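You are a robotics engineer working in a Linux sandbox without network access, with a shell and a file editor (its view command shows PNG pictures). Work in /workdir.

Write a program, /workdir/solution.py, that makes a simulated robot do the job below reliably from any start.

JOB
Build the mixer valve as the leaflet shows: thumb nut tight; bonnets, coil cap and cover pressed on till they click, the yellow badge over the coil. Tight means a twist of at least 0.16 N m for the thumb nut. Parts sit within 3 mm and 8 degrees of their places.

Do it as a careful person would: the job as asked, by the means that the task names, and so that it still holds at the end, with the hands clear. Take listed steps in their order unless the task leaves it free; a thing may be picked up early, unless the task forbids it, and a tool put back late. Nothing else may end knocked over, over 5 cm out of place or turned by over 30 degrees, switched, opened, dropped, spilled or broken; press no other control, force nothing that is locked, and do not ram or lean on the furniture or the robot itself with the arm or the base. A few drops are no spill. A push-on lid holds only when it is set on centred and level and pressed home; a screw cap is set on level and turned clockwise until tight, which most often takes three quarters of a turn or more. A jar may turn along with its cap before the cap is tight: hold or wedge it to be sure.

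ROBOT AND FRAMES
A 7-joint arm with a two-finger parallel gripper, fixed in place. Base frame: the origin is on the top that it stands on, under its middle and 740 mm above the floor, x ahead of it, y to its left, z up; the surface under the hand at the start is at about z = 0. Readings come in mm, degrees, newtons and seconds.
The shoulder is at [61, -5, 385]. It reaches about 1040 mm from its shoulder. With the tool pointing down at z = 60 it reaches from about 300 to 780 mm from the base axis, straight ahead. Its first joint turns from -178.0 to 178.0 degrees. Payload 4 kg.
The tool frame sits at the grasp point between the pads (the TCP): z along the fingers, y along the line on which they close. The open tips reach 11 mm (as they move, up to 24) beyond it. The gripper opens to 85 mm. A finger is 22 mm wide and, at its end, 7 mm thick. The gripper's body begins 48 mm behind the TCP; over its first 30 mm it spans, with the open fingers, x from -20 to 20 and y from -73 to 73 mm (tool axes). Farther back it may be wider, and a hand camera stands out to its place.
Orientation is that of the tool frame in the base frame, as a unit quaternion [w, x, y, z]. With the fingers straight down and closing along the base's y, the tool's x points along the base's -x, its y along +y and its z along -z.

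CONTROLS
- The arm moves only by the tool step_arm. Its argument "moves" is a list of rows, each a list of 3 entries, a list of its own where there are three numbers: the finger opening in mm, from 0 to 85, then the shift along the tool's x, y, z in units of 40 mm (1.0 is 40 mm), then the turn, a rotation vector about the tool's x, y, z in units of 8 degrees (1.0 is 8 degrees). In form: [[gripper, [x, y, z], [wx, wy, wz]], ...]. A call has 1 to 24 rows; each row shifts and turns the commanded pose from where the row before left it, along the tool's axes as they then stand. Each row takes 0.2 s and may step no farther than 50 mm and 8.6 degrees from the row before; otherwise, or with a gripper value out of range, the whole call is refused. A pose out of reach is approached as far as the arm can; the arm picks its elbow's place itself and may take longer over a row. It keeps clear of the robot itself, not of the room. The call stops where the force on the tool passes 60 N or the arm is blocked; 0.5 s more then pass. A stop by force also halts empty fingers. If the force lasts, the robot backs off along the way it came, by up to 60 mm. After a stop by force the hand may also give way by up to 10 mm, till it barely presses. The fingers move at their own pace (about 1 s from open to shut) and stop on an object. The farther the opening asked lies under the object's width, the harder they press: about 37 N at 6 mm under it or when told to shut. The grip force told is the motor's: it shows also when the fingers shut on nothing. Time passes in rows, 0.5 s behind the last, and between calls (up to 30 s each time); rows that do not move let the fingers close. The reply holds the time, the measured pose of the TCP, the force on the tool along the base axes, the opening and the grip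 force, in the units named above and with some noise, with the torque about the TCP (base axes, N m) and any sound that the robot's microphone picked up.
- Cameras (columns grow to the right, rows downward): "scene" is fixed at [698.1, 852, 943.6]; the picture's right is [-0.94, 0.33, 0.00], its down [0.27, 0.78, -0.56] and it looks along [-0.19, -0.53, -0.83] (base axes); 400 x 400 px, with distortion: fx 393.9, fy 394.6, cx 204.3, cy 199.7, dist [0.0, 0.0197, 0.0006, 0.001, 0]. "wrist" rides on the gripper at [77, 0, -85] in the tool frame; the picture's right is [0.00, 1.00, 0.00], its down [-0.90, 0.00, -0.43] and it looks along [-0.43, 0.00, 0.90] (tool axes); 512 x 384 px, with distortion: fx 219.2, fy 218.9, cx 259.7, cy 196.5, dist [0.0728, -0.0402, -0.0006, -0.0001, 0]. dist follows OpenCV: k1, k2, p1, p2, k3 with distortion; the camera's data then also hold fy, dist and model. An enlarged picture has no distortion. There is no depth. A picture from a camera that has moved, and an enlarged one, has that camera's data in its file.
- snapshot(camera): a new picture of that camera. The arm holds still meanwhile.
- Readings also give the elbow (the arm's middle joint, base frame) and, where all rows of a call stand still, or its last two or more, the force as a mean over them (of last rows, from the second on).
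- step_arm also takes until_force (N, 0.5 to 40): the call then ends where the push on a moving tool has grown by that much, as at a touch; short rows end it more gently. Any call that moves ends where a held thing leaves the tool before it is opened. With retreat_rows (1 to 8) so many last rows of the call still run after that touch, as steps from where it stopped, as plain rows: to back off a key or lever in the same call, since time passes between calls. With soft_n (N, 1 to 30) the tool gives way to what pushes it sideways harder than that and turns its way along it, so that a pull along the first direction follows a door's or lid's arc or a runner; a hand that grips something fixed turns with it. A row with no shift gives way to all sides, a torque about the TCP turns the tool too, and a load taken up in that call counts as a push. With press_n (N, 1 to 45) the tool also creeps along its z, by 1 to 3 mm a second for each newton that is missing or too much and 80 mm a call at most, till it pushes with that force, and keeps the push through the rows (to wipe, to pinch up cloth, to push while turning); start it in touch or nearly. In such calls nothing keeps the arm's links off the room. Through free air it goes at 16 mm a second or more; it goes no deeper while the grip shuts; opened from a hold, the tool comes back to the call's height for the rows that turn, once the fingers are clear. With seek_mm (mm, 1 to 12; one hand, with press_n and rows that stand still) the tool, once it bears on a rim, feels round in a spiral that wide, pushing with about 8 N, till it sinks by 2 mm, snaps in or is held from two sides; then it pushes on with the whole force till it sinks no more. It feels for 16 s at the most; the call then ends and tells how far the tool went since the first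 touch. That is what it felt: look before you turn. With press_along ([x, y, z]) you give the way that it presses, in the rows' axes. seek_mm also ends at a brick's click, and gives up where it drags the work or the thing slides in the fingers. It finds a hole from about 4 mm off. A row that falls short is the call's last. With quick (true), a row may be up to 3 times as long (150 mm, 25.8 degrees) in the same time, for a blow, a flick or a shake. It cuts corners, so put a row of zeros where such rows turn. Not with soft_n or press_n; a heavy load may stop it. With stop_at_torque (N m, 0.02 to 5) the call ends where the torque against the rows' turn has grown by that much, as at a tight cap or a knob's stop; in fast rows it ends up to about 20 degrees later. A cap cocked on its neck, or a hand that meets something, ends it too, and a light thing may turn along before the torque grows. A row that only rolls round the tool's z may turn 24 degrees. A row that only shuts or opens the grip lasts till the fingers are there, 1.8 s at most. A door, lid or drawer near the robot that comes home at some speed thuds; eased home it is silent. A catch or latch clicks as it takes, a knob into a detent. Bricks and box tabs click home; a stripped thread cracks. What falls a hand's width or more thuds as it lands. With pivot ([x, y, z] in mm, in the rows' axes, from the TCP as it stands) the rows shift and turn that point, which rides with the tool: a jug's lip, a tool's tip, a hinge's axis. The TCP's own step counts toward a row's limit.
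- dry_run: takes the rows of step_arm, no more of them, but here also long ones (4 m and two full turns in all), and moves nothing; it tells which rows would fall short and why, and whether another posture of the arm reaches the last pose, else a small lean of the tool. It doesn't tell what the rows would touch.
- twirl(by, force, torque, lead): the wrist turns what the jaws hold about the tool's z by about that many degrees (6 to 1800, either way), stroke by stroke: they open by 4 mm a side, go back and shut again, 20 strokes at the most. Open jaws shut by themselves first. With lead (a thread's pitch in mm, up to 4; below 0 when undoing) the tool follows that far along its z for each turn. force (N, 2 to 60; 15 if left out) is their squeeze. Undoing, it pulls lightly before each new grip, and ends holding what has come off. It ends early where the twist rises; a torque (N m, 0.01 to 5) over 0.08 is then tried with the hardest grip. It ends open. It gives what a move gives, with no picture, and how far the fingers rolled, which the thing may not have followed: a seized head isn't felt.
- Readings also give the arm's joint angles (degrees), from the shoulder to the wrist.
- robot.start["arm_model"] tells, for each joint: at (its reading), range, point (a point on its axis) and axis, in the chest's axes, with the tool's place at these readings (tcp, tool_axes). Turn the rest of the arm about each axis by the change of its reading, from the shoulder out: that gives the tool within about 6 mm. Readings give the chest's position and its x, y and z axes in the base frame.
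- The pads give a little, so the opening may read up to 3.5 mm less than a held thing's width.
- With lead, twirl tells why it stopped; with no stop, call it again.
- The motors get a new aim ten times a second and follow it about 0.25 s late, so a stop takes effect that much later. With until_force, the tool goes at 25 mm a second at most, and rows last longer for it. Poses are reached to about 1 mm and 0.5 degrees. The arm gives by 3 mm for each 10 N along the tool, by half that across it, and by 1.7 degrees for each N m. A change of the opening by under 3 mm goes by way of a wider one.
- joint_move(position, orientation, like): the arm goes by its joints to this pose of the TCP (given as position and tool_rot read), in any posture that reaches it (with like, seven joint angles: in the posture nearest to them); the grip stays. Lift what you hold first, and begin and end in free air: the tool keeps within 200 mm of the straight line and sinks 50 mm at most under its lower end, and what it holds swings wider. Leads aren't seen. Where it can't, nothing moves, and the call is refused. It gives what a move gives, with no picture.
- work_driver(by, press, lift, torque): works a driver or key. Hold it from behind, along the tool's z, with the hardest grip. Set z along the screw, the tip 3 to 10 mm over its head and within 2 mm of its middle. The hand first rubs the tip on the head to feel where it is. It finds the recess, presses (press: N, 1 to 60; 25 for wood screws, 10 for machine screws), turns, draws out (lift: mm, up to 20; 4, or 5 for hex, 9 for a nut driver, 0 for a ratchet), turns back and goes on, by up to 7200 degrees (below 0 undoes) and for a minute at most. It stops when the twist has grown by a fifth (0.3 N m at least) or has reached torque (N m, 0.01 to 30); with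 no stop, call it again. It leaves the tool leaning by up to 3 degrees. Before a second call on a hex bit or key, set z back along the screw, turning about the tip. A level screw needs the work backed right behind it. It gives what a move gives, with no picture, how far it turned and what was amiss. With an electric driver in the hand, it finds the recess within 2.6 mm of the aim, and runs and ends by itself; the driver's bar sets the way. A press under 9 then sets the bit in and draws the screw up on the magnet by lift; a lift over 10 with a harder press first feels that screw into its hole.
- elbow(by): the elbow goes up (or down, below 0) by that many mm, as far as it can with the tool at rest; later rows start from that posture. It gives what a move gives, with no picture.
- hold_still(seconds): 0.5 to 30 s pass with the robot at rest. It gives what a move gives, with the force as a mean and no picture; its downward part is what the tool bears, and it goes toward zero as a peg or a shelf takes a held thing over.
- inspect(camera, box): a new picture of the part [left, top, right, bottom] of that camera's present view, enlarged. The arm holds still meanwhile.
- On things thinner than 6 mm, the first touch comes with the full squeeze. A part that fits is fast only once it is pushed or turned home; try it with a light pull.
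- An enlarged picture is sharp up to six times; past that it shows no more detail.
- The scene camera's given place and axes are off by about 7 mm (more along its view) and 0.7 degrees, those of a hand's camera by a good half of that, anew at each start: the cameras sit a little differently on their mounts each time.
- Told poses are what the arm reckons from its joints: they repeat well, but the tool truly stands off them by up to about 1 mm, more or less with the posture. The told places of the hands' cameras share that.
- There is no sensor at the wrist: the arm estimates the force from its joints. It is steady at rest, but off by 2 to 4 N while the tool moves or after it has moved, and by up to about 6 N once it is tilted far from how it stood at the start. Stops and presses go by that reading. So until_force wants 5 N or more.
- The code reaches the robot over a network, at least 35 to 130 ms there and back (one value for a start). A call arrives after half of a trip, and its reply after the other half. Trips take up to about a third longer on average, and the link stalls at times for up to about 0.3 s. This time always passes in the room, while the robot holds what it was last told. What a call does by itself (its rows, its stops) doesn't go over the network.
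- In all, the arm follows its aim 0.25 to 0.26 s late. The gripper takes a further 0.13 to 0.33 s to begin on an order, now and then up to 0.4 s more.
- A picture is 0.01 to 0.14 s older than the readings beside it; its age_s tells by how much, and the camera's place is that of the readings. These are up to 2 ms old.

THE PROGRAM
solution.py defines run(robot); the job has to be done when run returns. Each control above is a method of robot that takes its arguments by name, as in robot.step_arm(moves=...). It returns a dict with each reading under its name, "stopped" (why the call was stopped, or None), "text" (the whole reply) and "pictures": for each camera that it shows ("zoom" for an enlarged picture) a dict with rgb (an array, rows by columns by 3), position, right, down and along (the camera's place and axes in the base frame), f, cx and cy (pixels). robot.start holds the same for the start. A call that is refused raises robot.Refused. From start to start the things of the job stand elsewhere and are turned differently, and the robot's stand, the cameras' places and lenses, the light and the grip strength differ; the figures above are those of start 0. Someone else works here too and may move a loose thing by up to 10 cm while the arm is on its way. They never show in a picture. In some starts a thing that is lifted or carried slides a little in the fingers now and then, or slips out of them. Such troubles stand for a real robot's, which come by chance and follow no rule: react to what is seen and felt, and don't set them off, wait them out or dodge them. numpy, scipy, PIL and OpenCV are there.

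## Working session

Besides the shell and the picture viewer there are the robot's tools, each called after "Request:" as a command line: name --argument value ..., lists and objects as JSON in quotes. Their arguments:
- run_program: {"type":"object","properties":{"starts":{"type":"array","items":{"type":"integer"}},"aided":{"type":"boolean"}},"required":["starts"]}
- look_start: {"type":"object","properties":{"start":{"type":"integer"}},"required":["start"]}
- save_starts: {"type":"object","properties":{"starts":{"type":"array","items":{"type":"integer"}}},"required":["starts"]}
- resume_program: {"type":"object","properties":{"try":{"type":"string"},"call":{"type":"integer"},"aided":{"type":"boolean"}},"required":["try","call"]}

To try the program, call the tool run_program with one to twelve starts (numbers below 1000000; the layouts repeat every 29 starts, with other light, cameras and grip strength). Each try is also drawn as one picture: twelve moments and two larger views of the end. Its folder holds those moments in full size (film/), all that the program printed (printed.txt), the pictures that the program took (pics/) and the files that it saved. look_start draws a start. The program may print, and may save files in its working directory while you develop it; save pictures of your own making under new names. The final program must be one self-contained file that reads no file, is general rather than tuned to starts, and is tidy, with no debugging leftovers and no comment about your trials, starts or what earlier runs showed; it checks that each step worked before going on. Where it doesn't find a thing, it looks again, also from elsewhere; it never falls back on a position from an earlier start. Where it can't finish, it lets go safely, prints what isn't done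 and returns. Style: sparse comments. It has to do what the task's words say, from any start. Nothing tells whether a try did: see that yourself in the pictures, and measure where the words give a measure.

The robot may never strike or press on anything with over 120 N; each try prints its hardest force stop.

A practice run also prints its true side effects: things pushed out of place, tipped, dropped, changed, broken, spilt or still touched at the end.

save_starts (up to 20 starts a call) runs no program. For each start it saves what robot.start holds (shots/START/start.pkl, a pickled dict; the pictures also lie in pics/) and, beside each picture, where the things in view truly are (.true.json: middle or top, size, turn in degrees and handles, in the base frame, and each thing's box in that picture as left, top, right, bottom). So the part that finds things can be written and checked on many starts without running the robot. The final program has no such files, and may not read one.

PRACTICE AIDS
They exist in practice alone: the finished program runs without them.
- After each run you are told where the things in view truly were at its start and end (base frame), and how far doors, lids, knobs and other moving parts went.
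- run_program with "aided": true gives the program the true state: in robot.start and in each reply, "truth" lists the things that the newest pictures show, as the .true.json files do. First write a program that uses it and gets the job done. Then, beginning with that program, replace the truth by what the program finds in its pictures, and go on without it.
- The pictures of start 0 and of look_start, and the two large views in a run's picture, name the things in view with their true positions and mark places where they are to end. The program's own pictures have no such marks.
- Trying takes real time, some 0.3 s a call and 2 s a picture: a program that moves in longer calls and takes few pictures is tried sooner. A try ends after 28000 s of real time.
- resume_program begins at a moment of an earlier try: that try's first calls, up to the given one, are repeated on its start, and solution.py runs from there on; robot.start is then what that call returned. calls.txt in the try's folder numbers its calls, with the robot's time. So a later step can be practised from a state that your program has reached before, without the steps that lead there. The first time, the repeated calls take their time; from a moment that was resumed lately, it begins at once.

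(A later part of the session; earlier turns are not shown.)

```bash
cd /workdir; cat src/b_see.py
```

```text
@dataclass(frozen=True)
class Kind:
    name: str
    radius: float
    height: float
    edge: float = 0.0
    hole: float = 0.0
    depth: float = 8.0
    length: float = 0.0


SLEEVE = Kind("sleeve", 9.5, 31, 9.4, 6.6, 9)
PISTON = Kind("piston", 6, 22, 5.25)
SPRING = Kind("spring", 6, 19, 5.3)
BLUE_BONNET = Kind("blue bonnet", 14.5, 26, 14.1, depth=15)
RED_BONNET = Kind("red bonnet", 14.5, 26, 14.1, depth=15)
KEEPER = Kind("keeper strip", 13, 3, depth=7, length=84)
NUT = Kind("thumb nut", 13, 15, 12.1, 3.3, 9)
PLUNGER = Kind("plunger", 6, 38, 5.25, depth=9)
COIL = Kind("coil", 18, 27, 17.3, 9.7, 14)
CAP = Kind("coil cap", 12.5, 15, 12.1, depth=7)
COVER = Kind("cover", 29, 81, depth=22, length=156)
BADGE, KEEPER_TOP = 47.3, 17.0
ROUND = COIL, BLUE_BONNET, RED_BONNET, NUT, CAP, SLEEVE, PISTON, SPRING, PLUNGER


class Plan:
    """A view redrawn from straight above, true to scale at height z."""

    def __init__(self, view, z, scale=2.5):
        self.view, self.z, self.scale = view, z, scale
        rows, columns = view.rgb.shape[:2]
        corners = view.on_level([[0, 0], [columns, 0], [0, rows], [columns, rows]], z)[:, :2]
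        self.corner = np.maximum(corners.min(0), corners.mean(0) - 300)
        size = (np.minimum(corners.max(0), corners.mean(0) + 300) - self.corner) * scale
        pixels = view.pixels(self.places(np.stack(np.mgrid[:int(size[0]), :int(size[1])], -1)))
        self.rgb = cv2.GaussianBlur(view.sample(pixels, view.rgb).astype(np.float32), (0, 0), 0.9)
        dx, dy = np.gradient(self.rgb, axis=(0, 1))
        grain = (dx * dx - dy * dy + 2j * dx * dy).sum(-1)
        slope = np.sqrt(abs(grain)) / (0.025 * self.rgb.mean(-1) + 1.2)
        self.grain = grain / (abs(grain) + 1e-6) * np.clip(slope - 0.3, 0, 1) * view.inside(pixels)

    def places(self, cells):
        return np.concatenate([self.corner + cells / self.scale, np.full_like(cells[..., :1], self.z, float)], -1)

    def circles(self, radius, z, least=0.5):
        """Where level circles of that radius lie at height z, and how much of each shows."""
        eye = self.view.eye
        shrink = (eye[2] - z) / (eye[2] - self.z)
        radius = radius / shrink * self.scale
        x, y = np.mgrid[-int(radius) - 3:int(radius) + 4, -int(radius) - 3:int(radius) + 4]
        band = np.exp(-0.5 * (np.hypot(x, y) - radius) ** 2)
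        kernel = band * np.exp(2j * np.arctan2(y, x)) / band.sum()
        score = sum(cv2.filter2D(part(self.grain).astype(np.float32), -1, part(kernel)) for part in (np.real, np.imag))
        cells = np.argwhere((score > least) & (score == ndimage.maximum_filter(score, 9)))
        found = zip(eye + (self.places(cells) - eye) * shrink, score[tuple(cells.T)])
        return sorted(found, key=lambda circle: -circle[1])

    def along(self, points, angle):
        """How well the points lie on an edge that runs at that angle."""
        eye = self.view.eye
        level = eye + (points - eye) * (eye[2] - self.z) / (eye[2] - points[..., 2:])
        cells = np.moveaxis((level[..., :2] - self.corner) * self.scale, -1, 0)
        grain = ndimage.map_coordinates(self.grain, cells, order=1)
        return -np.real(grain * np.exp(-2j * np.radians(angle))).mean(-1)


@dataclass(eq=False)
class Thing:
    """A part on the bench: the middle of its top, and where its long axis or its badge points."""
    kind: Kind
    top: np.ndarray
    yaw: float = 0.0
    score: float = 1.0


def looks_like(kind, view, top, bench):
    face = view.colour(ring(top, 4.7 if kind is SPRING else 0.8 * kind.edge))
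    core = view.colour(ring(top, 2.5))
    green, warm = tints(face) - bench
    grey, glaring = green < -0.1 and -0.08 < warm < 0.3, face.min() > 235
    solid = 0.6 < core.mean() / (face.mean() + 1) < 1.6 and abs(tints(core) - tints(face))[0] < 0.08
    return {COIL: grey, SLEEVE: grey, SPRING: grey and not solid, CAP: grey and solid and not glaring,
            BLUE_BONNET: green < -0.15 and warm < -0.05, RED_BONNET: green < -0.33 and warm > 0.35,
            NUT: warm > 0.22 or glaring, PISTON: solid and face[0] > 1.08 * face[2] and warm > 0.24,
            PLUNGER: solid and grey and warm <= 0.24}[kind]


def round_things(plan, bench, kinds=ROUND):
    found = []
    for kind in kinds:
        holes = plan.circles(kind.hole, kind.height) if kind.hole else None
        for top, score in plan.circles(kind.edge, kind.height, 0.68):
            if ((holes is None or any(apart(top, hole) < 1.3 for hole, _ in holes))
                    and all(apart(top, other.top) > other.kind.radius + kind.radius for other in found)
                    and looks_like(kind, plan.view, top, bench)):
                found.append(Thing(kind, top, 0.0, score))
    return found


def keepers(plan):
    outer, inner = ([p for p, _ in plan.circles(radius, KEEPER_TOP, 0.55)] for radius in (4.3, 3.6))
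    return [Thing(KEEPER, (a + b) / 2, heading(b - a)) for k, a in enumerate(outer) for b in outer[:k]
            if 47 < apart(a, b) < 57 and any(apart(c, (a + b) / 2) < 1.2 for c in inner)][:1]


def covers(plan, bench):
    view, found = plan.view, []
    for badge, _ in plan.circles(20, COVER.height, 0.6):
        if is_yellow(view.colour(ring(badge, 18))):
            scores = []
            for yaw in range(360):
                line = badge + np.linspace(-115, 20, 28)[:, None] * unit(yaw)
                side = unit(yaw + 90)
                at = view.pixels(np.vstack([line[:18] + k * 25 * side for k in (-1, 1)]))
                dark = (tints(view.sample(at))[:, 0] < bench[0] - 0.1) | ~view.inside(at)
                scores.append(2 * dark.mean() + sum(plan.along(line + k * 28.9 * side, yaw) for k in (-1, 1)))
            yaw = int(np.argmax(scores))
            found.append(Thing(COVER, badge - BADGE * unit(yaw), yaw, scores[yaw] / 4))
    return found


def things_in(view, bench):
    plan = Plan(view, 25)
    large = keepers(plan) + covers(plan, bench)
    return large + [thing for thing in round_things(plan, bench) if all(
        block_distance(thing.top[None] * FLAT, np.array([block_of(other)]))[0] > 4 for other in large)]


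def block_of(thing):
    """x, y, heading, half length, half breadth, rounding and top of an upright block."""
    kind = thing.kind
    if kind.length:
        on_rest = kind is KEEPER and 10 < thing.top[2] < 25
        return [*thing.top[:2], thing.yaw, kind.length / 2, 28 if on_rest else kind.radius, 0, thing.top[2]]
    return [*thing.top[:2], 0, 0, 0, kind.radius, thing.top[2] + 5 * (kind in (BLUE_BONNET, RED_BONNET))]


def block_distance(points, blocks):
    """For each point, the distance to the nearest block."""
    x, y, yaw, length, breadth, rounding, top = blocks.T
    local = (points[:, :1] - x + 1j * (points[:, 1:2] - y)) * np.exp(-1j * np.radians(yaw))
    a, b = abs(local.real) - length, abs(local.imag) - breadth
    beside = np.hypot(np.maximum(a, 0), np.maximum(b, 0)) + np.minimum(np.maximum(a, b), 0) - rounding
    above = points[:, 2:] - top
    return (np.hypot(np.maximum(beside, 0), np.maximum(above, 0)) + np.minimum(np.maximum(beside, above), 0)).min(1)


def top_edges(kind, top, yaw):
    if not kind.length:
        return [ring(top, radius) for radius in (kind.edge, kind.hole) if radius]
    ahead, side = unit(yaw), unit(yaw + 90)
    if kind is KEEPER:
        length, breadth, rings = 42, 13, [(-27, 4.3), (0, 3.6), (27, 4.3)]
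    else:
        length, breadth, rings = 77.3, 28.85, [(BADGE, 20)]
    t = np.linspace(-0.85, 0.85, 20)[:, None]
    return ([ring(top + u * ahead, radius, 0, 345, 24) for u, radius in rings]
            + [top + t * length * ahead + k * breadth * side for k in (-1, 1)]
            + [top + t[::2] * breadth * side + k * length * ahead for k in (-1, 1)])


def refined(thing, view):
    kind = thing.kind
    rise = 10 if kind is KEEPER else 1e-3
    values, share = fit(view, lambda v: top_edges(kind, v[:3], v[3]), [*thing.top, thing.yaw], [5, 5, rise, 5],
                        (3, 2, 1.2, 0.7) if kind.length else (1.2, 0.8, 0.6))
    return Thing(kind, values[:3], values[3], share)


def shows(thing, view, slack):
    """Whether the view shows the thing's top where it is thought to be."""
    kind = thing.kind
    marks = {COVER: [(BADGE, 20)], KEEPER: [(-27, 4.3), (27, 4.3)]}.get(kind, [(0, kind.edge)])
    plan = Plan(view, thing.top[2])
    return all(any(apart(at, thing.top + u * unit(thing.yaw)) < slack for at, _ in plan.circles(radius, plan.z))
               for u, radius in marks)


class Bench:
    """What is known of the bench round the valve body."""
    CELL, HALF = 4, 140

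    def __init__(self, origin, yaw, tint):
        self.origin, self.yaw, self.tint = origin, yaw, tint
        steps = np.moveaxis(np.mgrid[-self.HALF:self.HALF, -self.HALF:self.HALF, :1], 0, -1)[:, :, 0]
        self.cells = origin * FLAT + self.CELL * steps
        self.bare = np.zeros(steps.shape[:2], bool)
        self.pale, self.extent = self.bare.copy(), self.bare.copy()
        self.things, self.leaflet, self.body = [], [], []
        for u, length, breadth, rounding, top in (
                (-1.5, 100, 38, 0, 7), (-2.5, 78, 29, 0, 68), (MIDDLE, 74, 25, 0, DECK), (POST, 0, 0, 5.5, POST_TOP),
                (BLUE, 0, 0, 14.5, SEAT_TOP), (RED, 0, 0, 14.5, SEAT_TOP), (TUBE, 0, 0, 9, TUBE_TOP)):
            self.body.append([*self.on_body(u)[:2], yaw, length, breadth, rounding, top])

    def on_body(self, u, z=0.0):
        return self.origin + u * unit(self.yaw) + z * UP

    def blocks(self, without=None):
        return np.array(self.body + self.leaflet + [block_of(thing) for thing in self.things if thing is not without])

    def is_bare(self, rgb):
        return (np.linalg.norm((tints(rgb) - self.tint) * [1, 0.7], axis=-1) < 0.085) & (rgb[..., 1] > 25)

    def note_bare(self, view):
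        at = view.pixels(self.cells)
        rgb, seen = view.sample(at), view.inside(at)
        self.bare |= seen & self.is_bare(rgb)
        self.pale |= seen & (rgb.min(-1) > 70)
        self.extent = ndimage.distance_transform_edt(ndimage.distance_transform_edt(~self.bare) < 10) > 16

    def find_leaflet(self):
        """The leaflet is a tent, 420 wide, 265 high and 193 deep; it shows by its front edge."""
        evidence = np.where(self.bare, -1, self.pale).astype(np.float32)
        x, y = self.CELL * np.mgrid[-60:61, -60:61]
        best = 0.35, None
        for yaw in range(0, 360, 2):
            local = (x + 1j * y) * np.exp(-1j * np.radians(yaw))
            along, behind = abs(local.real), local.imag
            paper = (along < 210) & (behind > 0) & (behind < 24)
            border = (along < 234) & (abs(behind) < 24) & ~paper
            score = cv2.filter2D(evidence, -1, (paper * 0.5 / paper.sum() - border * 0.5 / border.sum()),
                                 borderType=cv2.BORDER_CONSTANT)
            if score.max() > best[0]:
                best = score.max(), yaw, self.cells[np.unravel_index(score.argmax(), score.shape)]
        if best[1] is not None:
            _, yaw, edge = best
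            self.leaflet = [[*(edge + (front + 193) / 2 * unit(yaw + 90))[:2], yaw, 214, (193 - front) / 2, 0,
                             min(2 * front + 24, 270)] for front in range(-4, 130, 8)]

    def bears(self, points):
        """Whether there is bench under all these points."""
        cells = np.round((points - self.origin)[:, :2] / self.CELL).astype(int) + self.HALF
        return self.extent[tuple(np.clip(cells, 0, 2 * self.HALF - 1).T)].all()

    def note_things(self, view):
        def gone(thing):
            at = view.pixels(ring(thing.top, 0.7 * thing.kind.radius))
            return view.inside(at).all() and self.is_bare(view.sample(at)).mean() > 0.7

        self.things = [thing for thing in self.things if not gone(thing)]
        fixed, seen = np.array(self.body + self.leaflet), []
        for thing in things_in(view, self.tint):
            if block_distance(np.vstack([np.linspace(thing.top, view.eye, 80), thing.top * FLAT]), fixed).min() > 1:
                thing.score -= 0.3 * apart(view.eye, thing.top) / view.eye[2]
                same = [old for old in self.things if apart(old.top, thing.top) < old.kind.radius + thing.kind.radius]
                if all(old.score < thing.score + 0.1 for old in same):
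                    self.things = [old for old in self.things if old not in same] + [thing]
                    seen.append(thing)
        return seen
```

```bash
cd /workdir; cat src/c_job.py; cat dev/dbg.py
```

```text
def box(x, y, z, gap=7):
    """Points all over the faces of a box, given by its three spans."""
    grid = np.stack(np.meshgrid(*(np.linspace(a, b, int(np.ceil(abs(b - a) / gap)) + 1) for a, b in (x, y, z))), -1)
    points = grid.reshape(-1, 3)
    return points[np.any((points == points.min(0)) | (points == points.max(0)), 1)]


PALM = np.vstack([box((-20, 20), (-73, 73), (-48, -78), 10), box((45, 115), (-25, 25), (-72, -150), 13)]
                 + [ring(z * UP, radius, 0, 345, 24) for z, radius in (
                     (-78, 30), (-78, 40), (-100, 42), (-130, 45), (-170, 50), (-220, 55), (-280, 60), (-340, 60))])


def hand(opening):
    """Points on the hand, in tool axes."""
    finger = np.vstack([box((-11 - 0.05 * s, 11 + 0.05 * s), (opening / 2, opening / 2 + 7 + 0.45 * s),
                            (tip(opening) - s,) * 2) for s in (0, 6, 12, 20, 28, 38, 48, 58)])
    return np.vstack([finger, finger * [1, -1, 1], PALM])


def room(points, p, axes, blocks):
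    near = np.hypot(*(blocks[:, :2] - p[:2]).T) < blocks[:, 3] + 220
    return block_distance(p + points @ axes.T, blocks[near]).min() if near.any() else 100.0


def attitude(p, axes):
    """The tool's yaw, counted from straight outward, and its lean."""
    yaw = heading(axes[:, 1]) + 90
    return wrap(yaw - heading(p - SHOULDER)), np.degrees(np.arctan2(axes[:, 2] @ unit(yaw), -axes[2, 2]))


def workable(p, axes):
    return in_reach(p, axes) and abs(attitude(p, axes)[0]) < 130


@dataclass
class Hold:
    """A part's top and axes in the tool frame."""
    kind: Kind
    top: np.ndarray
    axes: np.ndarray
    offset: float = 0.0
    skew: float = 0.0

    def tool_at(self, top, yaw):
        """The pose for taking the part, which swings round by skew as the fingers shut."""
        swing = self.offset * (unit(yaw) - unit(yaw + self.skew))
        return self.tool_for(top + swing, yaw + self.skew)

    def tool_for(self, top, yaw):
        axes = turn([0, 0, yaw]) @ self.axes.T
        return top - axes @ self.top, axes

    def points(self):
        kind = self.kind
        if kind.length:
            shape = box((-kind.length / 2, kind.length / 2), (-kind.radius, kind.radius), (-kind.height, 0), 12)
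        else:
            shape = np.vstack([ring(z * UP, kind.radius, 0, 330, 12) for z in (0, -kind.height)])
        return self.top + shape @ self.axes.T


@dataclass(frozen=True)
class Step:
    """Where a part goes: along the body, with its foot meeting the rim at one height and seated at another."""
    kind: Kind
    u: float
    rim: float
    seated: float
    socket: bool = False
    clicks: bool = False


STEPS = [Step(SLEEVE, RED, SEAT_TOP, 74.7, socket=True), Step(SLEEVE, BLUE, SEAT_TOP, 74.7, socket=True),
         Step(PISTON, RED, 106.3, 74.7, socket=True), Step(PISTON, BLUE, 106.3, 74.7, socket=True),
         Step(SPRING, RED, 106.3, 96.5, socket=True), Step(SPRING, BLUE, 106.3, 96.5, socket=True),
         Step(RED_BONNET, RED, 116, 94.7, clicks=True), Step(BLUE_BONNET, BLUE, 116, 94.7, clicks=True),
         Step(KEEPER, POST, POST_TOP, 120.7), Step(NUT, POST, POST_TOP, 122.9),
         Step(PLUNGER, TUBE, TUBE_TOP, 74.7, socket=True), Step(COIL, TUBE, 113, 74.6),
         Step(CAP, TUBE, 113, 103.8, clicks=True), Step(COVER, MIDDLE, 139, 67.9, clicks=True)]


class Job:
    def __init__(self, robot):
        self.robot = robot
        self.arm = Arm(robot)
        self.lens = robot.start["pictures"]["wrist"]
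        self.mount = np.zeros(6)
        self.bench = None
        self.hold = None

    def picture(self, box):
        reply = self.arm.listen(self.robot.inspect(camera="wrist", box=[int(v) for v in box]))
        return View(reply["pictures"]["zoom"], self.mount)

    def look(self, point, span):
        """An enlarged picture that shows span mm to each side of the point."""
        arm, lens = self.arm, self.lens
        d = (point - arm.p - arm.axes @ CAMERA) @ arm.axes @ CAMERA_AXES - self.mount[:3]
        d[2] = max(d[2], 20)
        half = np.clip(span / d[2] * lens["f"], 32, 191) * np.array([4 / 3, 1])
        middle = np.clip(d[:2] / d[2] * lens["f"] + [lens["cx"], lens["cy"]], half, np.array([512, 384]) - half)
        return self.picture([*(middle - half), *(middle + half)])

    def camera_to(self, eye, yaw, lean):
        axes = down(yaw, lean)
        self.arm.move(eye - axes @ CAMERA, axes)

    def find_body(self):
        arm = self.arm
        arm.move(arm.aim * FLAT + 350 * UP)
        arm.unwind()
        scene = self.robot.start["pictures"]["scene"]
        ahead = heading(scene["position"] - scene["along"] * scene["position"][2] / scene["along"][2] - SHOULDER)
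        for radius, side in (520, 0), (420, 20), (420, -20), (380, 45), (380, -45):
            spot = SHOULDER * FLAT + radius * unit(ahead + side)
            self.camera_to(spot + 450 * UP, ahead + side, 20)
            for span in 170, 300:
                for x, y, _ in seat_pairs(self.look(spot + DECK * UP, span)):
                    body = body_in(self.look(np.array([x, y, SEAT_TOP]), 75))
                    if body is not None:
                        return body
        raise Trouble("the valve body is not to be seen")

    def measure_body(self, rough):
        middle, yaw = np.array([*rough[:2], 0]) - 5 * unit(rough[2]), rough[2]
        views = []
        for ahead, left, z, spin, lean in (
                (0, 0, 440, 0, 0), (30, 0, 300, 80, 0), (30, 0, 300, 0, 30), (10, -60, 300, 0, 0), (10, 100, 300, 0, 0),
                (30, 0, 290, -80, 0), (90, 0, 270, 0, 0), (0, 0, 290, 0, 0)):
            self.camera_to(middle + ahead * unit(yaw) + left * unit(yaw + 90) + z * UP, yaw + spin, lean)
            views.append(self.look(middle + 88 * UP, 72))
        values = calibrate(views, rough)
        self.mount = values[4:]
        tint = tints(views[0].colour(np.vstack([ring(middle + k * 75 * unit(yaw + 90), 25) for k in (-1, 1)])))
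        self.bench = Bench(np.array([values[0], values[1], values[3]]), values[2], tint)

    def route(self, p, axes):
        """A way up, across and down, no higher than it takes to pass well clear of everything."""
        arm, blocks = self.arm, self.bench.blocks()
        points = np.vstack([hand(arm.width), self.hold.points()]) if self.hold else hand(max(arm.opening, arm.width))
        start, end = np.array(attitude(arm.aim, arm.aim_axes)), np.array(attitude(p, axes))
        count = int(np.clip(max(apart(arm.aim, p) / 30, abs(end[0] - start[0]) / 12), 2, 16))
        tight = []
        for rise in 0, 25, 50, 80, 110, 150, 190, 240:
            poses = []
            for share in np.linspace(0, 1, count + 1):
                at = (arm.aim + share * (p - arm.aim)) * FLAT + (max(arm.aim[2], p[2]) + rise) * UP
                yaw, lean = start + share * (end - start)
                poses.append((at, down(yaw + heading(at - SHOULDER), lean)))
            margin = min(room(points, *pose, blocks) for pose in poses)
            poses = [poses[0]] + poses + [poses[-1], (p, axes)]
            if margin > 18 and arm.can_follow(poses):
                return poses
            if 4 < margin <= 18:
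                tight.insert(0, poses)
        return next((poses for poses in tight if arm.can_follow(poses)), None)

    def try_travel(self, p, axes):
        poses = self.route(p, axes)
        if poses:
            self.arm.follow(poses)
        return bool(poses)

    def travel(self, p, axes):
        if not self.try_travel(p, axes):
            if not (self.try_travel(self.bench.on_body(0, 330), down(self.bench.yaw)) and self.try_travel(p, axes)):
                raise Trouble("there is no free way for the hand")

    def overlook(self, spot):
        """Brings the camera high over the spot, as nearly as the arm reaches."""
        yaw, far = heading(spot - SHOULDER), np.clip(apart(spot, SHOULDER), 290, 860)
        axes = down(yaw, np.interp(far, [260, 400, 720, 860], [0, 20, 20, 40]))
        self.travel(SHOULDER * FLAT + far * unit(yaw) + 440 * UP - axes @ CAMERA, axes)

    def survey(self, aside=0):
        bench, views = self.bench, []
        self.arm.opening = 85
        for u in -245, -50, 145, 335:
            row = bench.on_body(u) + aside * unit(bench.yaw + 90)
            self.overlook(row - 50 * unit(bench.yaw))
            views += [self.look(row + side * unit(bench.yaw + 90), 130) for side in (-120, 120)]
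        for view in views:
            bench.note_bare(view)
        if not bench.leaflet:
            bench.find_leaflet()
        for view in views:
            bench.note_things(view)

    def search(self, kind, near):
        bench = self.bench
        for attempt in range(5):
            known = [thing for thing in bench.things if thing.kind is kind]
            if known:
                return max(known, key=lambda thing: thing.score)
            if attempt == 0 and near is not None:
                self.overlook(near - 50 * unit(heading(near - SHOULDER)))
                bench.note_things(self.look(near, 135))
            elif attempt < 4:
                self.survey((0, 0, 110, -110)[attempt])
        raise Trouble(f"no {kind.name} is to be seen")

    def placing(self, hold, step):
        """The tool's pose with the part's foot at height 0 over its place, if it can be put on from this hold."""
        bench, kind = self.bench, hold.kind
        if abs(hold.offset) > 25 or hold.skew or kind is NUT and hold.axes[2, 2] > -0.999:
            return None
        for spin in (0, 180) if kind is KEEPER else (0,):
            p, axes = hold.tool_for(bench.on_body(step.u, kind.height), bench.yaw + spin)
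            if workable(p + step.seated * UP, axes) and workable(p + (step.rim + 20) * UP, axes):
                return p, axes
        return None

    def grasps(self, thing, step):
        """The ways to take the thing, the best first: cost, hold, the thing's heading in it, and the opening."""
        kind = thing.kind
        blocks, own = self.bench.blocks(thing), np.array([block_of(thing)])
        turns = [(thing.yaw, flip) for flip in (0, 180)] if kind.length else [
            (heading(thing.top - SHOULDER) + spin, 0) for spin in range(-120, 121, 15)]
        shifts = product((0, -20, 20, -40, 40, -55, 55), (0, 12, -12, 22, -22)) if kind is COVER else [(0, 0)]
        wide = 85 if kind is COVER else 2 * kind.radius + 16
        hands, ways = {opening: hand(opening) for opening in (wide, wide - 7)}, []
        for (yaw, flip), (offset, skew), lean in product(turns, shifts, (0, 10, -10, 20, -20, 30, -30, 40, 50)):
            axes = down(flip, lean)
            depth = min(kind.depth, thing.top[2] - 1 - 11 * abs(axes[2, 0]))
            hold = Hold(kind, (depth * UP - offset * unit(0)) @ axes + tip(2 * kind.radius) * UP, axes.T, offset, skew)
            p, axes = hold.tool_at(thing.top, yaw)
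            if depth < min(0.8 * kind.depth, kind.height - 1.5) or not workable(p, axes):
                continue
            cost = (abs(lean) / 10 + abs(attitude(p, axes)[0]) / 60 + abs(offset) / 15 + abs(skew) / 6
                    + 14 * (self.placing(hold, step) is None))
            for opening, points in hands.items():
                margin = min(room(points, p, axes, blocks), room(PALM, p, axes, own) + 6)
                crowding = max(14 - margin, 0) ** 2 / 15 + 30 * (margin < 1.5)
                ways.append((cost + crowding + (wide - opening) / 7 * (1 + abs(skew)), hold, yaw, opening))
        return sorted(ways, key=lambda way: way[0])

    def look_down(self, point, yaw, lean, span):
        """A picture from straight above the point."""
        points, blocks = hand(self.arm.opening), self.bench.blocks()
        for height, slant in product((190, 230, 280), (min(lean, 25), min(lean, 25) - 15, 30, 45)):
            axes = down(yaw, slant)
            p = point + (height + (span > 80) * 50) * UP - axes @ CAMERA
            if slant > -12 and workable(p, axes) and room(points, p, axes, blocks) > 15 and self.try_travel(p, axes):
                return self.look(point, span)
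        self.overlook(point)
        return self.look(point, span)

    def pick(self, step):
        kind, arm, bench = step.kind, self.arm, self.bench
        span, near = 18 + max(kind.radius, kind.length / 2), None
        for _ in range(6):
            thing = self.search(kind, near)
            near, ways = thing.top, self.grasps(thing, step)
            if not ways:
                raise Trouble(f"the {kind.name} is out of reach")
            _, hold, yaw, arm.opening = ways[0]
            p, axes = hold.tool_at(thing.top, yaw)
            self.tag = kind.name + ' top'
            view = self.look_down(thing.top, heading(axes[:, 1]) + 90, attitude(p, axes)[1], span)
            bench.things.remove(thing)
            seen = [other for other in bench.note_things(view) if other.kind is kind and apart(other.top, near) < 10]
            if not seen:
                print('NOT THERE AT TOP', kind.name)
                continue
            thing, exact = seen[0], refined(seen[0], view)
            thing.top, thing.yaw = exact.top, exact.yaw
            for cost, hold, yaw, arm.opening in self.grasps(thing, step)[:30]:
                p, axes = hold.tool_at(thing.top, yaw)
                poses = self.route(p + (kind.depth + 30) * UP, axes)
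                if poses and arm.can_follow(poses + [(p, axes)]):
                    break
                print('   cannot', np.round(attitude(p, axes)), bool(poses))
            else:
                raise Trouble(f"the {kind.name} is out of reach")
            arm.follow(poses)
            self.tag = kind.name + ' hover'
            view = self.look(thing.top, span)
            print(kind.name, thing.top, np.round(attitude(p, axes)), hold.offset, hold.skew, 'cost %.1f' % cost)
            bench.things.remove(thing)
            if not shows(thing, view, 2.5):
                print('NOT THERE AT HOVER')
                continue
            opening = arm.opening
            arm.move(p + (kind.depth + 4) * UP, step=20)
            arm.feel(p, 8, 5)
            arm.grip(0)
            if abs(arm.width - 2 * kind.radius + 1) > 3:
                print('MISSED', arm.width)
                arm.grip(opening)
                arm.move(p + 60 * UP)
                continue
            if kind is KEEPER and thing.top[2] > 10:
                bench.body.append(block_of(thing))
            if not hold.skew:
                hold.top = (thing.top - arm.p) @ arm.axes * [1, 0, 1]
            self.hold = hold
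            self.tag = kind.name + ' gripped'
            self.see_hold()
            arm.move(p + 40 * UP, step=20)
            self.tag = kind.name + ' lifted'
            self.see_hold()
            return
        raise Trouble(f"the {kind.name} could not be picked up")

    def see_hold(self):
        arm, kind = self.arm, self.hold.kind
        top = arm.p + arm.axes @ self.hold.top
        view = self.look(top - kind.height / 3 * UP, 15 + max(kind.radius, kind.length / 2))
        if arm.width < 2 * kind.radius - 4:
            self.hold = None
            self.tag = 'LOST'
            arm.opening = 85
            self.overlook(arm.p - 50 * unit(self.bench.yaw))
            self.survey()
            raise Trouble('lost ' + kind.name + arm.heard)
        return view

    def foot(self):
        arm, hold = self.arm, self.hold
        return (arm.p + arm.axes @ hold.top)[2] - hold.kind.height - self.bench.origin[2]

    def let_go(self):
        arm, kind = self.arm, self.hold.kind
        arm.grip(2 * kind.radius + (26 if kind is COVER else 14))
        self.hold = None
        arm.move(arm.aim + (kind.depth + 30) * UP, step=20)

    def set_down(self, step):
        """Stands the held part on a free spot from which it can be taken well."""
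        arm, bench, hold = self.arm, self.bench, self.hold
        kind, blocks = hold.kind, bench.blocks()
        points = np.vstack([hand(min(2 * kind.radius + 20, 85)), hold.points()])
        here, ways = arm.p + arm.axes @ hold.top, []
        for spot in bench.cells[::6, ::6][bench.extent[::6, ::6]]:
            outward, far = heading(spot - SHOULDER), apart(spot, SHOULDER)
            for yaw in outward + np.array([0, 45, -45, 120, -120]):
                top = spot + kind.height * UP
                p, axes = hold.tool_for(top, yaw)
                if 360 < far < (760 if kind is COVER else 640) and workable(p, axes):
                    ways.append((apart(spot, here) + abs(yaw - outward), top, yaw, p, axes))
        for _, top, yaw, p, axes in sorted(ways, key=lambda way: way[0]):
            if (bench.bears(p + hold.points() @ axes.T) and room(points, p, axes, blocks) > 22
                    and self.try_travel(p + 15 * UP, axes)):
                arm.feel(p - 6 * UP)
                print('   set down', top, yaw, self.foot())
                self.let_go()
                bench.things.append(Thing(kind, top, yaw, 1.5))
                return
        raise Trouble(f"there is no room to put the {kind.name} down")

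    def sink(self, base, end):
        """Lowers the part's foot to that height, past light touches; tells whether it got there."""
        for _ in range(4):
            before = self.foot()
            touched = self.arm.feel(base + end * UP)
            print('   down', touched, round(self.foot(), 1), round(end, 1), self.arm.reply['contact_force'], self.arm.width, self.arm.heard)
            if not touched or self.foot() < end + 2.5:
                return True
            if self.foot() > before - 1:
                break
        return False

    def place(self, step):
        kind, arm, bench, hold = step.kind, self.arm, self.bench, self.hold
        base, axes = self.placing(hold, step)
        self.travel(base + (max(step.rim, 120) + 20) * UP, axes)
        arm.move(base + (step.rim + 4) * UP, step=20)
        self.tag = kind.name + ' over'
        self.see_hold()
        end = 128.5 if kind is NUT else step.seated + 0.5 if step.clicks else step.seated - 1
        if step.socket:
            end = max(end, step.rim + 1.5 + 11 * abs(axes[2, 0]) + kind.depth - kind.height)
        arm.heard = ""
        if kind is COVER:
            arm.feel(base + 85 * UP, 6, 5)
        if not self.sink(base, end):
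            arm.press(8, seek_mm=4)
            print('   SEEK', round(self.foot(), 1), (arm.p - base)[:2], arm.reply['text'].splitlines()[-1][:70])
            base = arm.aim * FLAT + base[2] * UP
            if self.foot() > end + 2.5 and not self.sink(base, end):
                raise Trouble('does not go in')
        if step.clicks:
            for force in 17, 24:
                if "snap" not in arm.heard:
                    arm.press(force, 8)
                    print('   press', round(self.foot(), 1), arm.reply['contact_force'], arm.heard)
            if "snap" not in arm.heard:
                print('NO SNAP')
        if kind is NUT:
            for _ in range(6):
                reply = arm.read(self.robot.twirl(by=720, force=15, torque=0.24, lead=1.0))
                if reply["stopped"]:
                    print('   twirl', _, round(self.foot(), 1), reply['text'].splitlines()[-3:])
                    break
            arm.adopt()
        self.let_go()
        arm.unwind()
        top = bench.on_body(step.u, step.seated + kind.height)
        bench.body.append(block_of(Thing(kind, top, bench.yaw)))
        self.tag = kind.name + ' done'
        view = self.look_down(top, bench.yaw, 0, 30 + kind.length / 2.4)
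        if not shows(Thing(kind, top, bench.yaw), view, 2.5):
            print('   NOT DONE')

    def build(self):
        self.measure_body(self.find_body())
        self.tag = 'survey'
        for aside in 0, 110, -110:
            self.survey(aside)
            if not Counter(step.kind for step in STEPS) - Counter(thing.kind for thing in self.bench.things):
                break
        print(self.bench.origin, self.bench.yaw, self.mount, len(self.bench.things), len(self.bench.leaflet), aside)
        for step in STEPS:
            for _ in range(3):
                self.pick(step)
                if self.placing(self.hold, step):
                    break
                self.set_down(step)
            self.place(step)


import pickle as _pk, sys as _sys, traceback as _tb
np.set_printoptions(suppress=True, precision=2, linewidth=200)
LOG = []
def _picture(self, box):
    r = self.arm.listen(self.robot.inspect(camera="wrist", box=[int(v) for v in box]))
    f = _sys._getframe(1); names = []
    while f and len(names) < 3:
        if f.f_code.co_name not in ('look', '<listcomp>', '<lambda>'): names.append(f.f_code.co_name)
        f = f.f_back
    pic = dict(r['pictures']['zoom']); pic['png'] = cv2.imencode('.jpg', pic.pop('rgb'), [1, 98, cv2.IMWRITE_JPEG_SAMPLING_FACTOR, cv2.IMWRITE_JPEG_SAMPLING_FACTOR_444])[1]
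    h = self.hold
    LOG.append(dict(tag=getattr(self, 'tag', '') + ' ' + '<'.join(names[:2]), pic=pic, p=self.arm.p, R=self.arm.axes, w=self.arm.width,
                    truth=r.get('truth'), mount=self.mount, t=self.arm.reply['time'], hold=h and (h.kind.name, h.top, h.axes),
                    body=self.bench and (self.bench.origin, self.bench.yaw, self.bench.tint)))
    return View(r["pictures"]["zoom"], self.mount)
Job.picture = _picture
class _Spy:
    def __init__(s, robot): s._r = robot; s._f = open('spy.txt', 'w'); s._n = 0
    def __getattr__(s, name):
        x = getattr(s._r, name)
        if name in ('start', 'Refused'): return x
        def call(**kw):
            r = x(**kw); s._n += 1
            keep = [l for l in r['text'].splitlines() if not l.startswith(('chest', 'tool_rot', 'wrist_torque', 'truth')) and len(l) < 400]
            print(s._n, name, {k: (len(v) if k == 'moves' else v) for k, v in kw.items()}, ' | '.join(keep), file=s._f, flush=True)
            return r
        return call
def run(robot):
    robot = _Spy(robot)
    out = open('out.txt', 'w'); so = _sys.stdout; _sys.stdout = out
    try: main(robot)
    except Exception: _tb.print_exc(file=out); print('FAILED', repr(_sys.exc_info()[1]), file=so)
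    finally:
        _sys.stdout = so; out.close(); _pk.dump(LOG, open('log.pkl', 'wb'))
def main(robot):
    Job(robot).build()
```

```bash
cd /workdir; cat dev/ld.py dev/show.py dev/odd.sh dev/t6.py; ls runs | tail -40; nproc; free -g
```

```text
import sys,pickle,glob,cv2,numpy as np,time
np.set_printoptions(suppress=True, precision=2, linewidth=220)
def src(*names):
    g={'__name__':'sol'}
    import types
    m=types.ModuleType('sol'); sys.modules['sol']=m
    exec(compile(''.join(open('/workdir/src/%s.py'%n).read() for n in names),'sol','exec'),m.__dict__)
    return {k:v for k,v in m.__dict__.items() if not k.startswith('__')}
def logs(pat):
    for f in sorted(glob.glob('/workdir/runs/%s/log.pkl'%pat)):
        L=pickle.load(open(f,'rb'))
        for l in L:
            if 'png' in l['pic']: l['pic']['rgb']=cv2.imdecode(l['pic'].pop('png'),1)
        yield f.split('/')[-2], L
NAME={'ceramic sleeve':'sleeve','flow piston':'piston','piston spring':'spring','solenoid plunger':'plunger','copper coil':'coil','valve cover':'cover'}
def nm(t): return NAME.get(t['name'],t['name'])
import sys,pickle,cv2,numpy as np,re
def sheet(items,out='/workdir/pics/m.png',cols=6,S=.6,gain=1.5):
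    ims=[]
    for tag,im in items:
        im=cv2.resize(np.clip(im[...,::-1]*gain,0,255).astype(np.uint8),(int(512*S),int(384*S)),interpolation=cv2.INTER_AREA)
        cv2.putText(im,tag,(2,11),0,.4,(0,255,255),1); ims.append(im)
    while len(ims)%cols: ims.append(0*ims[0])
    cv2.imwrite(out,np.vstack([np.hstack(ims[i:i+cols]) for i in range(0,len(ims),cols)]))
if __name__=='__main__':
    import glob
    from ld import logs
    L=next(logs(sys.argv[1]))[1]
    sel=sys.argv[2] if len(sys.argv)>2 else '.'
    if re.match(r'^[\d,\-]+$',sel):
        idx=[]
        for p in sel.split(','):
            q=p.split('-'); idx+=range(int(q[0]),min(len(L),int(q[-1])+1))
    else: idx=[i for i,l in enumerate(L) if re.search(sel,l['tag'])]
    sheet([('%d %s'%(i,L[i]['tag']),L[i]['pic']['rgb']) for i in idx],cols=int(sys.argv[3]) if len(sys.argv)>3 else 6,S=float(sys.argv[4]) if len(sys.argv)>4 else .6)
#!/bin/bash
for d in /workdir/runs/$1; do echo == $(basename $d); grep -B1 'SEEK\|NOT \|MISSED\|NO SNAP\|cannot\|set down\|Trouble:\|SLID\|RETRY' $d/out.txt | grep -v '^--' | cut -c1-170; done
from ld import *
from show import sheet
globals().update(src('a_core','b_see'))
K={k.name:k for k in ROUND+(KEEPER,COVER)}
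it=[]
for n,L in logs(sys.argv[1]):
    ref=None
    for i,l in enumerate(L):
        if l['hold'] and 'see_hold' in l['tag']:
            name,top,axes=l['hold']; k=K[name]
            c=l['p']+l['R']@(top-axes[:,2]*(k.height/2-(2.5 if 'bonnet' in name else 0)))
            T=[t for t in l['truth'] if nm(t)==name]
            if not T: print(n,i,l['tag'][:22],'no truth',l['w']); it.append(('%s %d %s'%(n[9:],i,l['tag'][:18]),l['pic']['rgb'])); continue
            t=min(T,key=lambda t:np.linalg.norm(t['centre']-c)); d=(t['centre']-c)@l['R']
            if 'gripped' in l['tag']: ref=d; g=(i,l)
            if np.linalg.norm(d-ref)>1.8 or t['tilt']>1 or np.linalg.norm(d)>2.5:
                print(n,i,l['tag'][:22],ref,d,'tilt',t['tilt'],l['w'],l['t'])
                it+=[('%s %d %s'%(n[9:],j,x['tag'][:18]),x['pic']['rgb']) for j,x in (g,(i,l))]
if it: sheet(it[:30],cols=6,S=.55,gain=1.2)
003_start1
004_start1
005_start1
006_start1
007_start1
008_start1
009_start1
010_start1
011_start11
011_start16
011_start18
011_start20
011_start24
011_start3
011_start4
011_start9
012_start24
012_start3
013_start0
013_start10
013_start18
013_start2
013_start5
013_start6
013_start7
013_start8
014_start12
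014_start13
014_start14
014_start15
014_start18
014_start19
014_start4
014_start8
2
               total        used        free      shared  buff/cache   available
Mem:               3           0           3           0           0           3
Swap:              0           0           0
```

```bash
cd /workdir; grep -h twirl runs/014_start19/spy.txt runs/014_start5/spy.txt runs/014_start4/spy.txt | cut -c1-900; ls runs/014_start18 runs/014_start18/film
```

```text
293 twirl {'by': 720, 'force': 15, 'torque': 0.24, 'lead': 1.0} time: 372.9 | position: [559.0, 183.4, 160.3] | contact_force: [0.5, -1.1, -3.6] | mean force: [0.36, -0.76, -3.19] | width: 38.0 | gripper_force: 0.1 | joint angles: [38.6, 48.0, 32.2, 88.3, -30.5, 52.3, -131.5] | elbow: [310.0, 191.2, 663.9] | fingers rolled: 720.0 | strokes: 5
294 twirl {'by': 720, 'force': 15, 'torque': 0.24, 'lead': 1.0} time: 432.5 | position: [558.3, 183.9, 161.3] | contact_force: [-0.2, -0.1, -0.8] | mean force: [-0.18, -0.2, -0.84] | width: 38.0 | gripper_force: 0.1 | joint angles: [40.6, 48.3, 35.2, 89.0, -32.8, 52.4, -130.1] | elbow: [305.2, 200.9, 662.0] | fingers rolled: 720.0 | strokes: 5
295 twirl {'by': 720, 'force': 15, 'torque': 0.24, 'lead': 1.0} time: 451.8 | position: [559.0, 183.1, 163.7] | contact_force: [-2.1, -0.8, -0.4] | mean force: [-0.34, -1.39, 2.34] | width: 0.0 | gripper_force: 35.1 | joint angles: [19.2, 44.6, -1.4, 87.6, 1.4, 47.1, -16.7] | elbow: [341.1, 92.0, 683.9] | fingers rolled: 40.0 | strokes: 1 | stopped: the grip shut on nothing
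267 twirl {'by': 720, 'force': 15, 'torque': 0.24, 'lead': 1.0} time: 339.4 | position: [557.5, 184.2, 159.1] | contact_force: [0.1, 0.2, 0.3] | mean force: [0.03, 0.12, 0.19] | width: 38.4 | gripper_force: 0.1 | joint angles: [43.7, 50.1, 40.8, 89.2, -37.6, 54.3, -126.4] | elbow: [300.0, 219.9, 651.0] | fingers rolled: 720.0 | strokes: 5
268 twirl {'by': 720, 'force': 15, 'torque': 0.24, 'lead': 1.0} time: 399.8 | position: [557.4, 184.0, 157.9] | contact_force: [-2.1, -0.6, 1.6] | mean force: [-1.99, -0.7, 1.42] | width: 38.4 | gripper_force: 0.0 | joint angles: [42.8, 49.5, 38.2, 89.2, -34.6, 52.9, -129.0] | elbow: [300.9, 214.0, 655.0] | fingers rolled: 720.0 | strokes: 5
269 twirl {'by': 720, 'force': 15, 'torque': 0.24, 'lead': 1.0} time: 459.9 | position: [557.4, 184.6, 156.6] | contact_force: [-0.7, -1.2, 2.5] | mean force: [-1.14, -1.12, 2.2] | width: 38.4 | gripper_force: 0.0 | joint angles: [43.2, 49.3, 37.8, 89.8, -33.9, 51.5, -129.6] | elbow: [299.0, 215.0, 656.0] | fingers rolled: 720.0 | strokes: 5
270 twirl {'by': 720, 'force': 15, 'torque': 0.24, 'lead': 1.0} time: 472.4 | position: [557.6, 184.6, 156.7] | contact_force: [-0.4, -0.8, 1.8] | mean force: [-0.29, -0.93, 1.64] | width: 38.4 | gripper_force: 0.0 | joint angles: [44.6, 50.4, 40.8, 89.3, -36.4, 53.3, -140.0] | elbow: [297.1, 225.0, 650.0] | fingers rolled: 2.0 | strokes: 2 | stopped: the twist at the wrist rose to the torque asked for
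runs/014_start18:
calls.txt
film
film.png
log.pkl
out.txt
pics
printed.txt
solution.py
spy.txt

runs/014_start18/film:
00_0s.png
01_22s.png
02_45s.png
03_67s.png
04_84s.png
05_106s.png
06_126s.png
07_149s.png
08_175s.png
09_227s.png
10_266s.png
11_312s.pnggrep: runs/014_start5/spy.txt: No such file or directory
```

```bash
cd /workdir/dev; python t6.py '01[34]*' 2>&1 | cut -c1-150; cat ../runs/014_start18/printed.txt | head -30; tail -5 ../runs/013_start18/out.txt
```

```text
013_start10 68 keeper strip gripped s [ 0.73 -0.2  -2.67] [ 0.73 -0.2  -2.67] tilt 0 26.1 261.0
013_start5 22 sleeve over see_hold<p [-0.17 -0.41 -0.5 ] [-1.03  0.12 -3.2 ] tilt 0 18.0 67.0
013_start5 27 sleeve lifted see_hold [ 0.34 -0.14 -0.5 ] [-0.58 -0.44 -2.7 ] tilt 0 18.4 85.2
013_start5 28 sleeve over see_hold<p [ 0.34 -0.14 -0.5 ] [-0.06 -0.03 -2.7 ] tilt 1 18.4 90.2
013_start5 107 plunger gripped see_ho [-0.43 -0.62  0.  ] [-0.43 -0.62  0.  ] tilt 2 12.0 491.1
013_start5 108 plunger lifted see_hol [-0.43 -0.62  0.  ] [-0.12 -0.7   0.5 ] tilt 2 12.0 492.4
013_start5 109 plunger over see_hold< [-0.43 -0.62  0.  ] [-0.37 -0.96 -0.2 ] tilt 2 12.0 496.6
013_start6 76 thumb nut over see_hol [-0.2   0.51 -0.5 ] [-0.02 -0.08  1.4 ] tilt 0 25.3 303.8
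013_start7 28 sleeve over see_hold<p [ 0.54 -0.71 -0.5 ] [ 0.61 -0.23 -4.1 ] tilt 0 18.1 92.5
013_start7 76 thumb nut over see_hol [ 1.42  0.92 -0.5 ] [ 1.62 -1.01 -0.7 ] tilt 0 25.9 287.5
014_start18 75 thumb nut lifted see_h [-0.76  0.81 -0.5 ] [-10.52 -37.35  39.75] tilt 180 0.0 295.2
014_start19 81 keeper strip gripped s [ 1.4  -0.01 -2.46] [ 1.4  -0.01 -2.46] tilt 0 26.0 292.1
014_start19 83 keeper strip over see_ [ 1.4  -0.01 -2.46] [ 1.63 -0.55 -2.03] tilt 0 26.0 298.0
014_start19 114 cover gripped see_hold [ 1.13 -0.63  3.04] [ 1.13 -0.63  3.04] tilt 0 60.0 570.1
014_start19 115 cover lifted see_hold< [ 1.13 -0.63  3.04] [ 0.1  -0.71  3.35] tilt 0 60.0 571.4
014_start4 80 plunger gripped see_ho [0.85 0.65 0.  ] [0.85 0.65 0.  ] tilt 2 12.0 493.6
014_start4 81 plunger lifted see_hol [0.85 0.65 0.  ] [ 0.43  0.73 -0.4 ] tilt 2 12.0 494.9
014_start4 94 coil cap over see_hold [ 0.86  0.72 -0.22] [ 0.9   0.61 -0.03] tilt 4 24.9 550.0
014_start4 103 cover over see_hold<pl [1.2  1.54 0.66] [-1.16  0.92  2.12] tilt 2 57.9 602.8
FAILED Trouble('lost thumb nut')
    arm.follow([poses[0]] * 2 + poses[1:] + [poses[-1], (p, axes)])
    ~~~~~~~~~~^^^^^^^^^^^^^^^^^^^^^^^^^^^^^^^^^^^^^^^^^^^^^^^^^^^^^
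  File "solution.py", line 117, in follow
    raise Trouble(stopped)
<run_path>.Trouble: out of reach
```

```bash
cd /workdir/dev; python show.py 014_start12 'lifted' 5 .75
```

```text
(no output)
```

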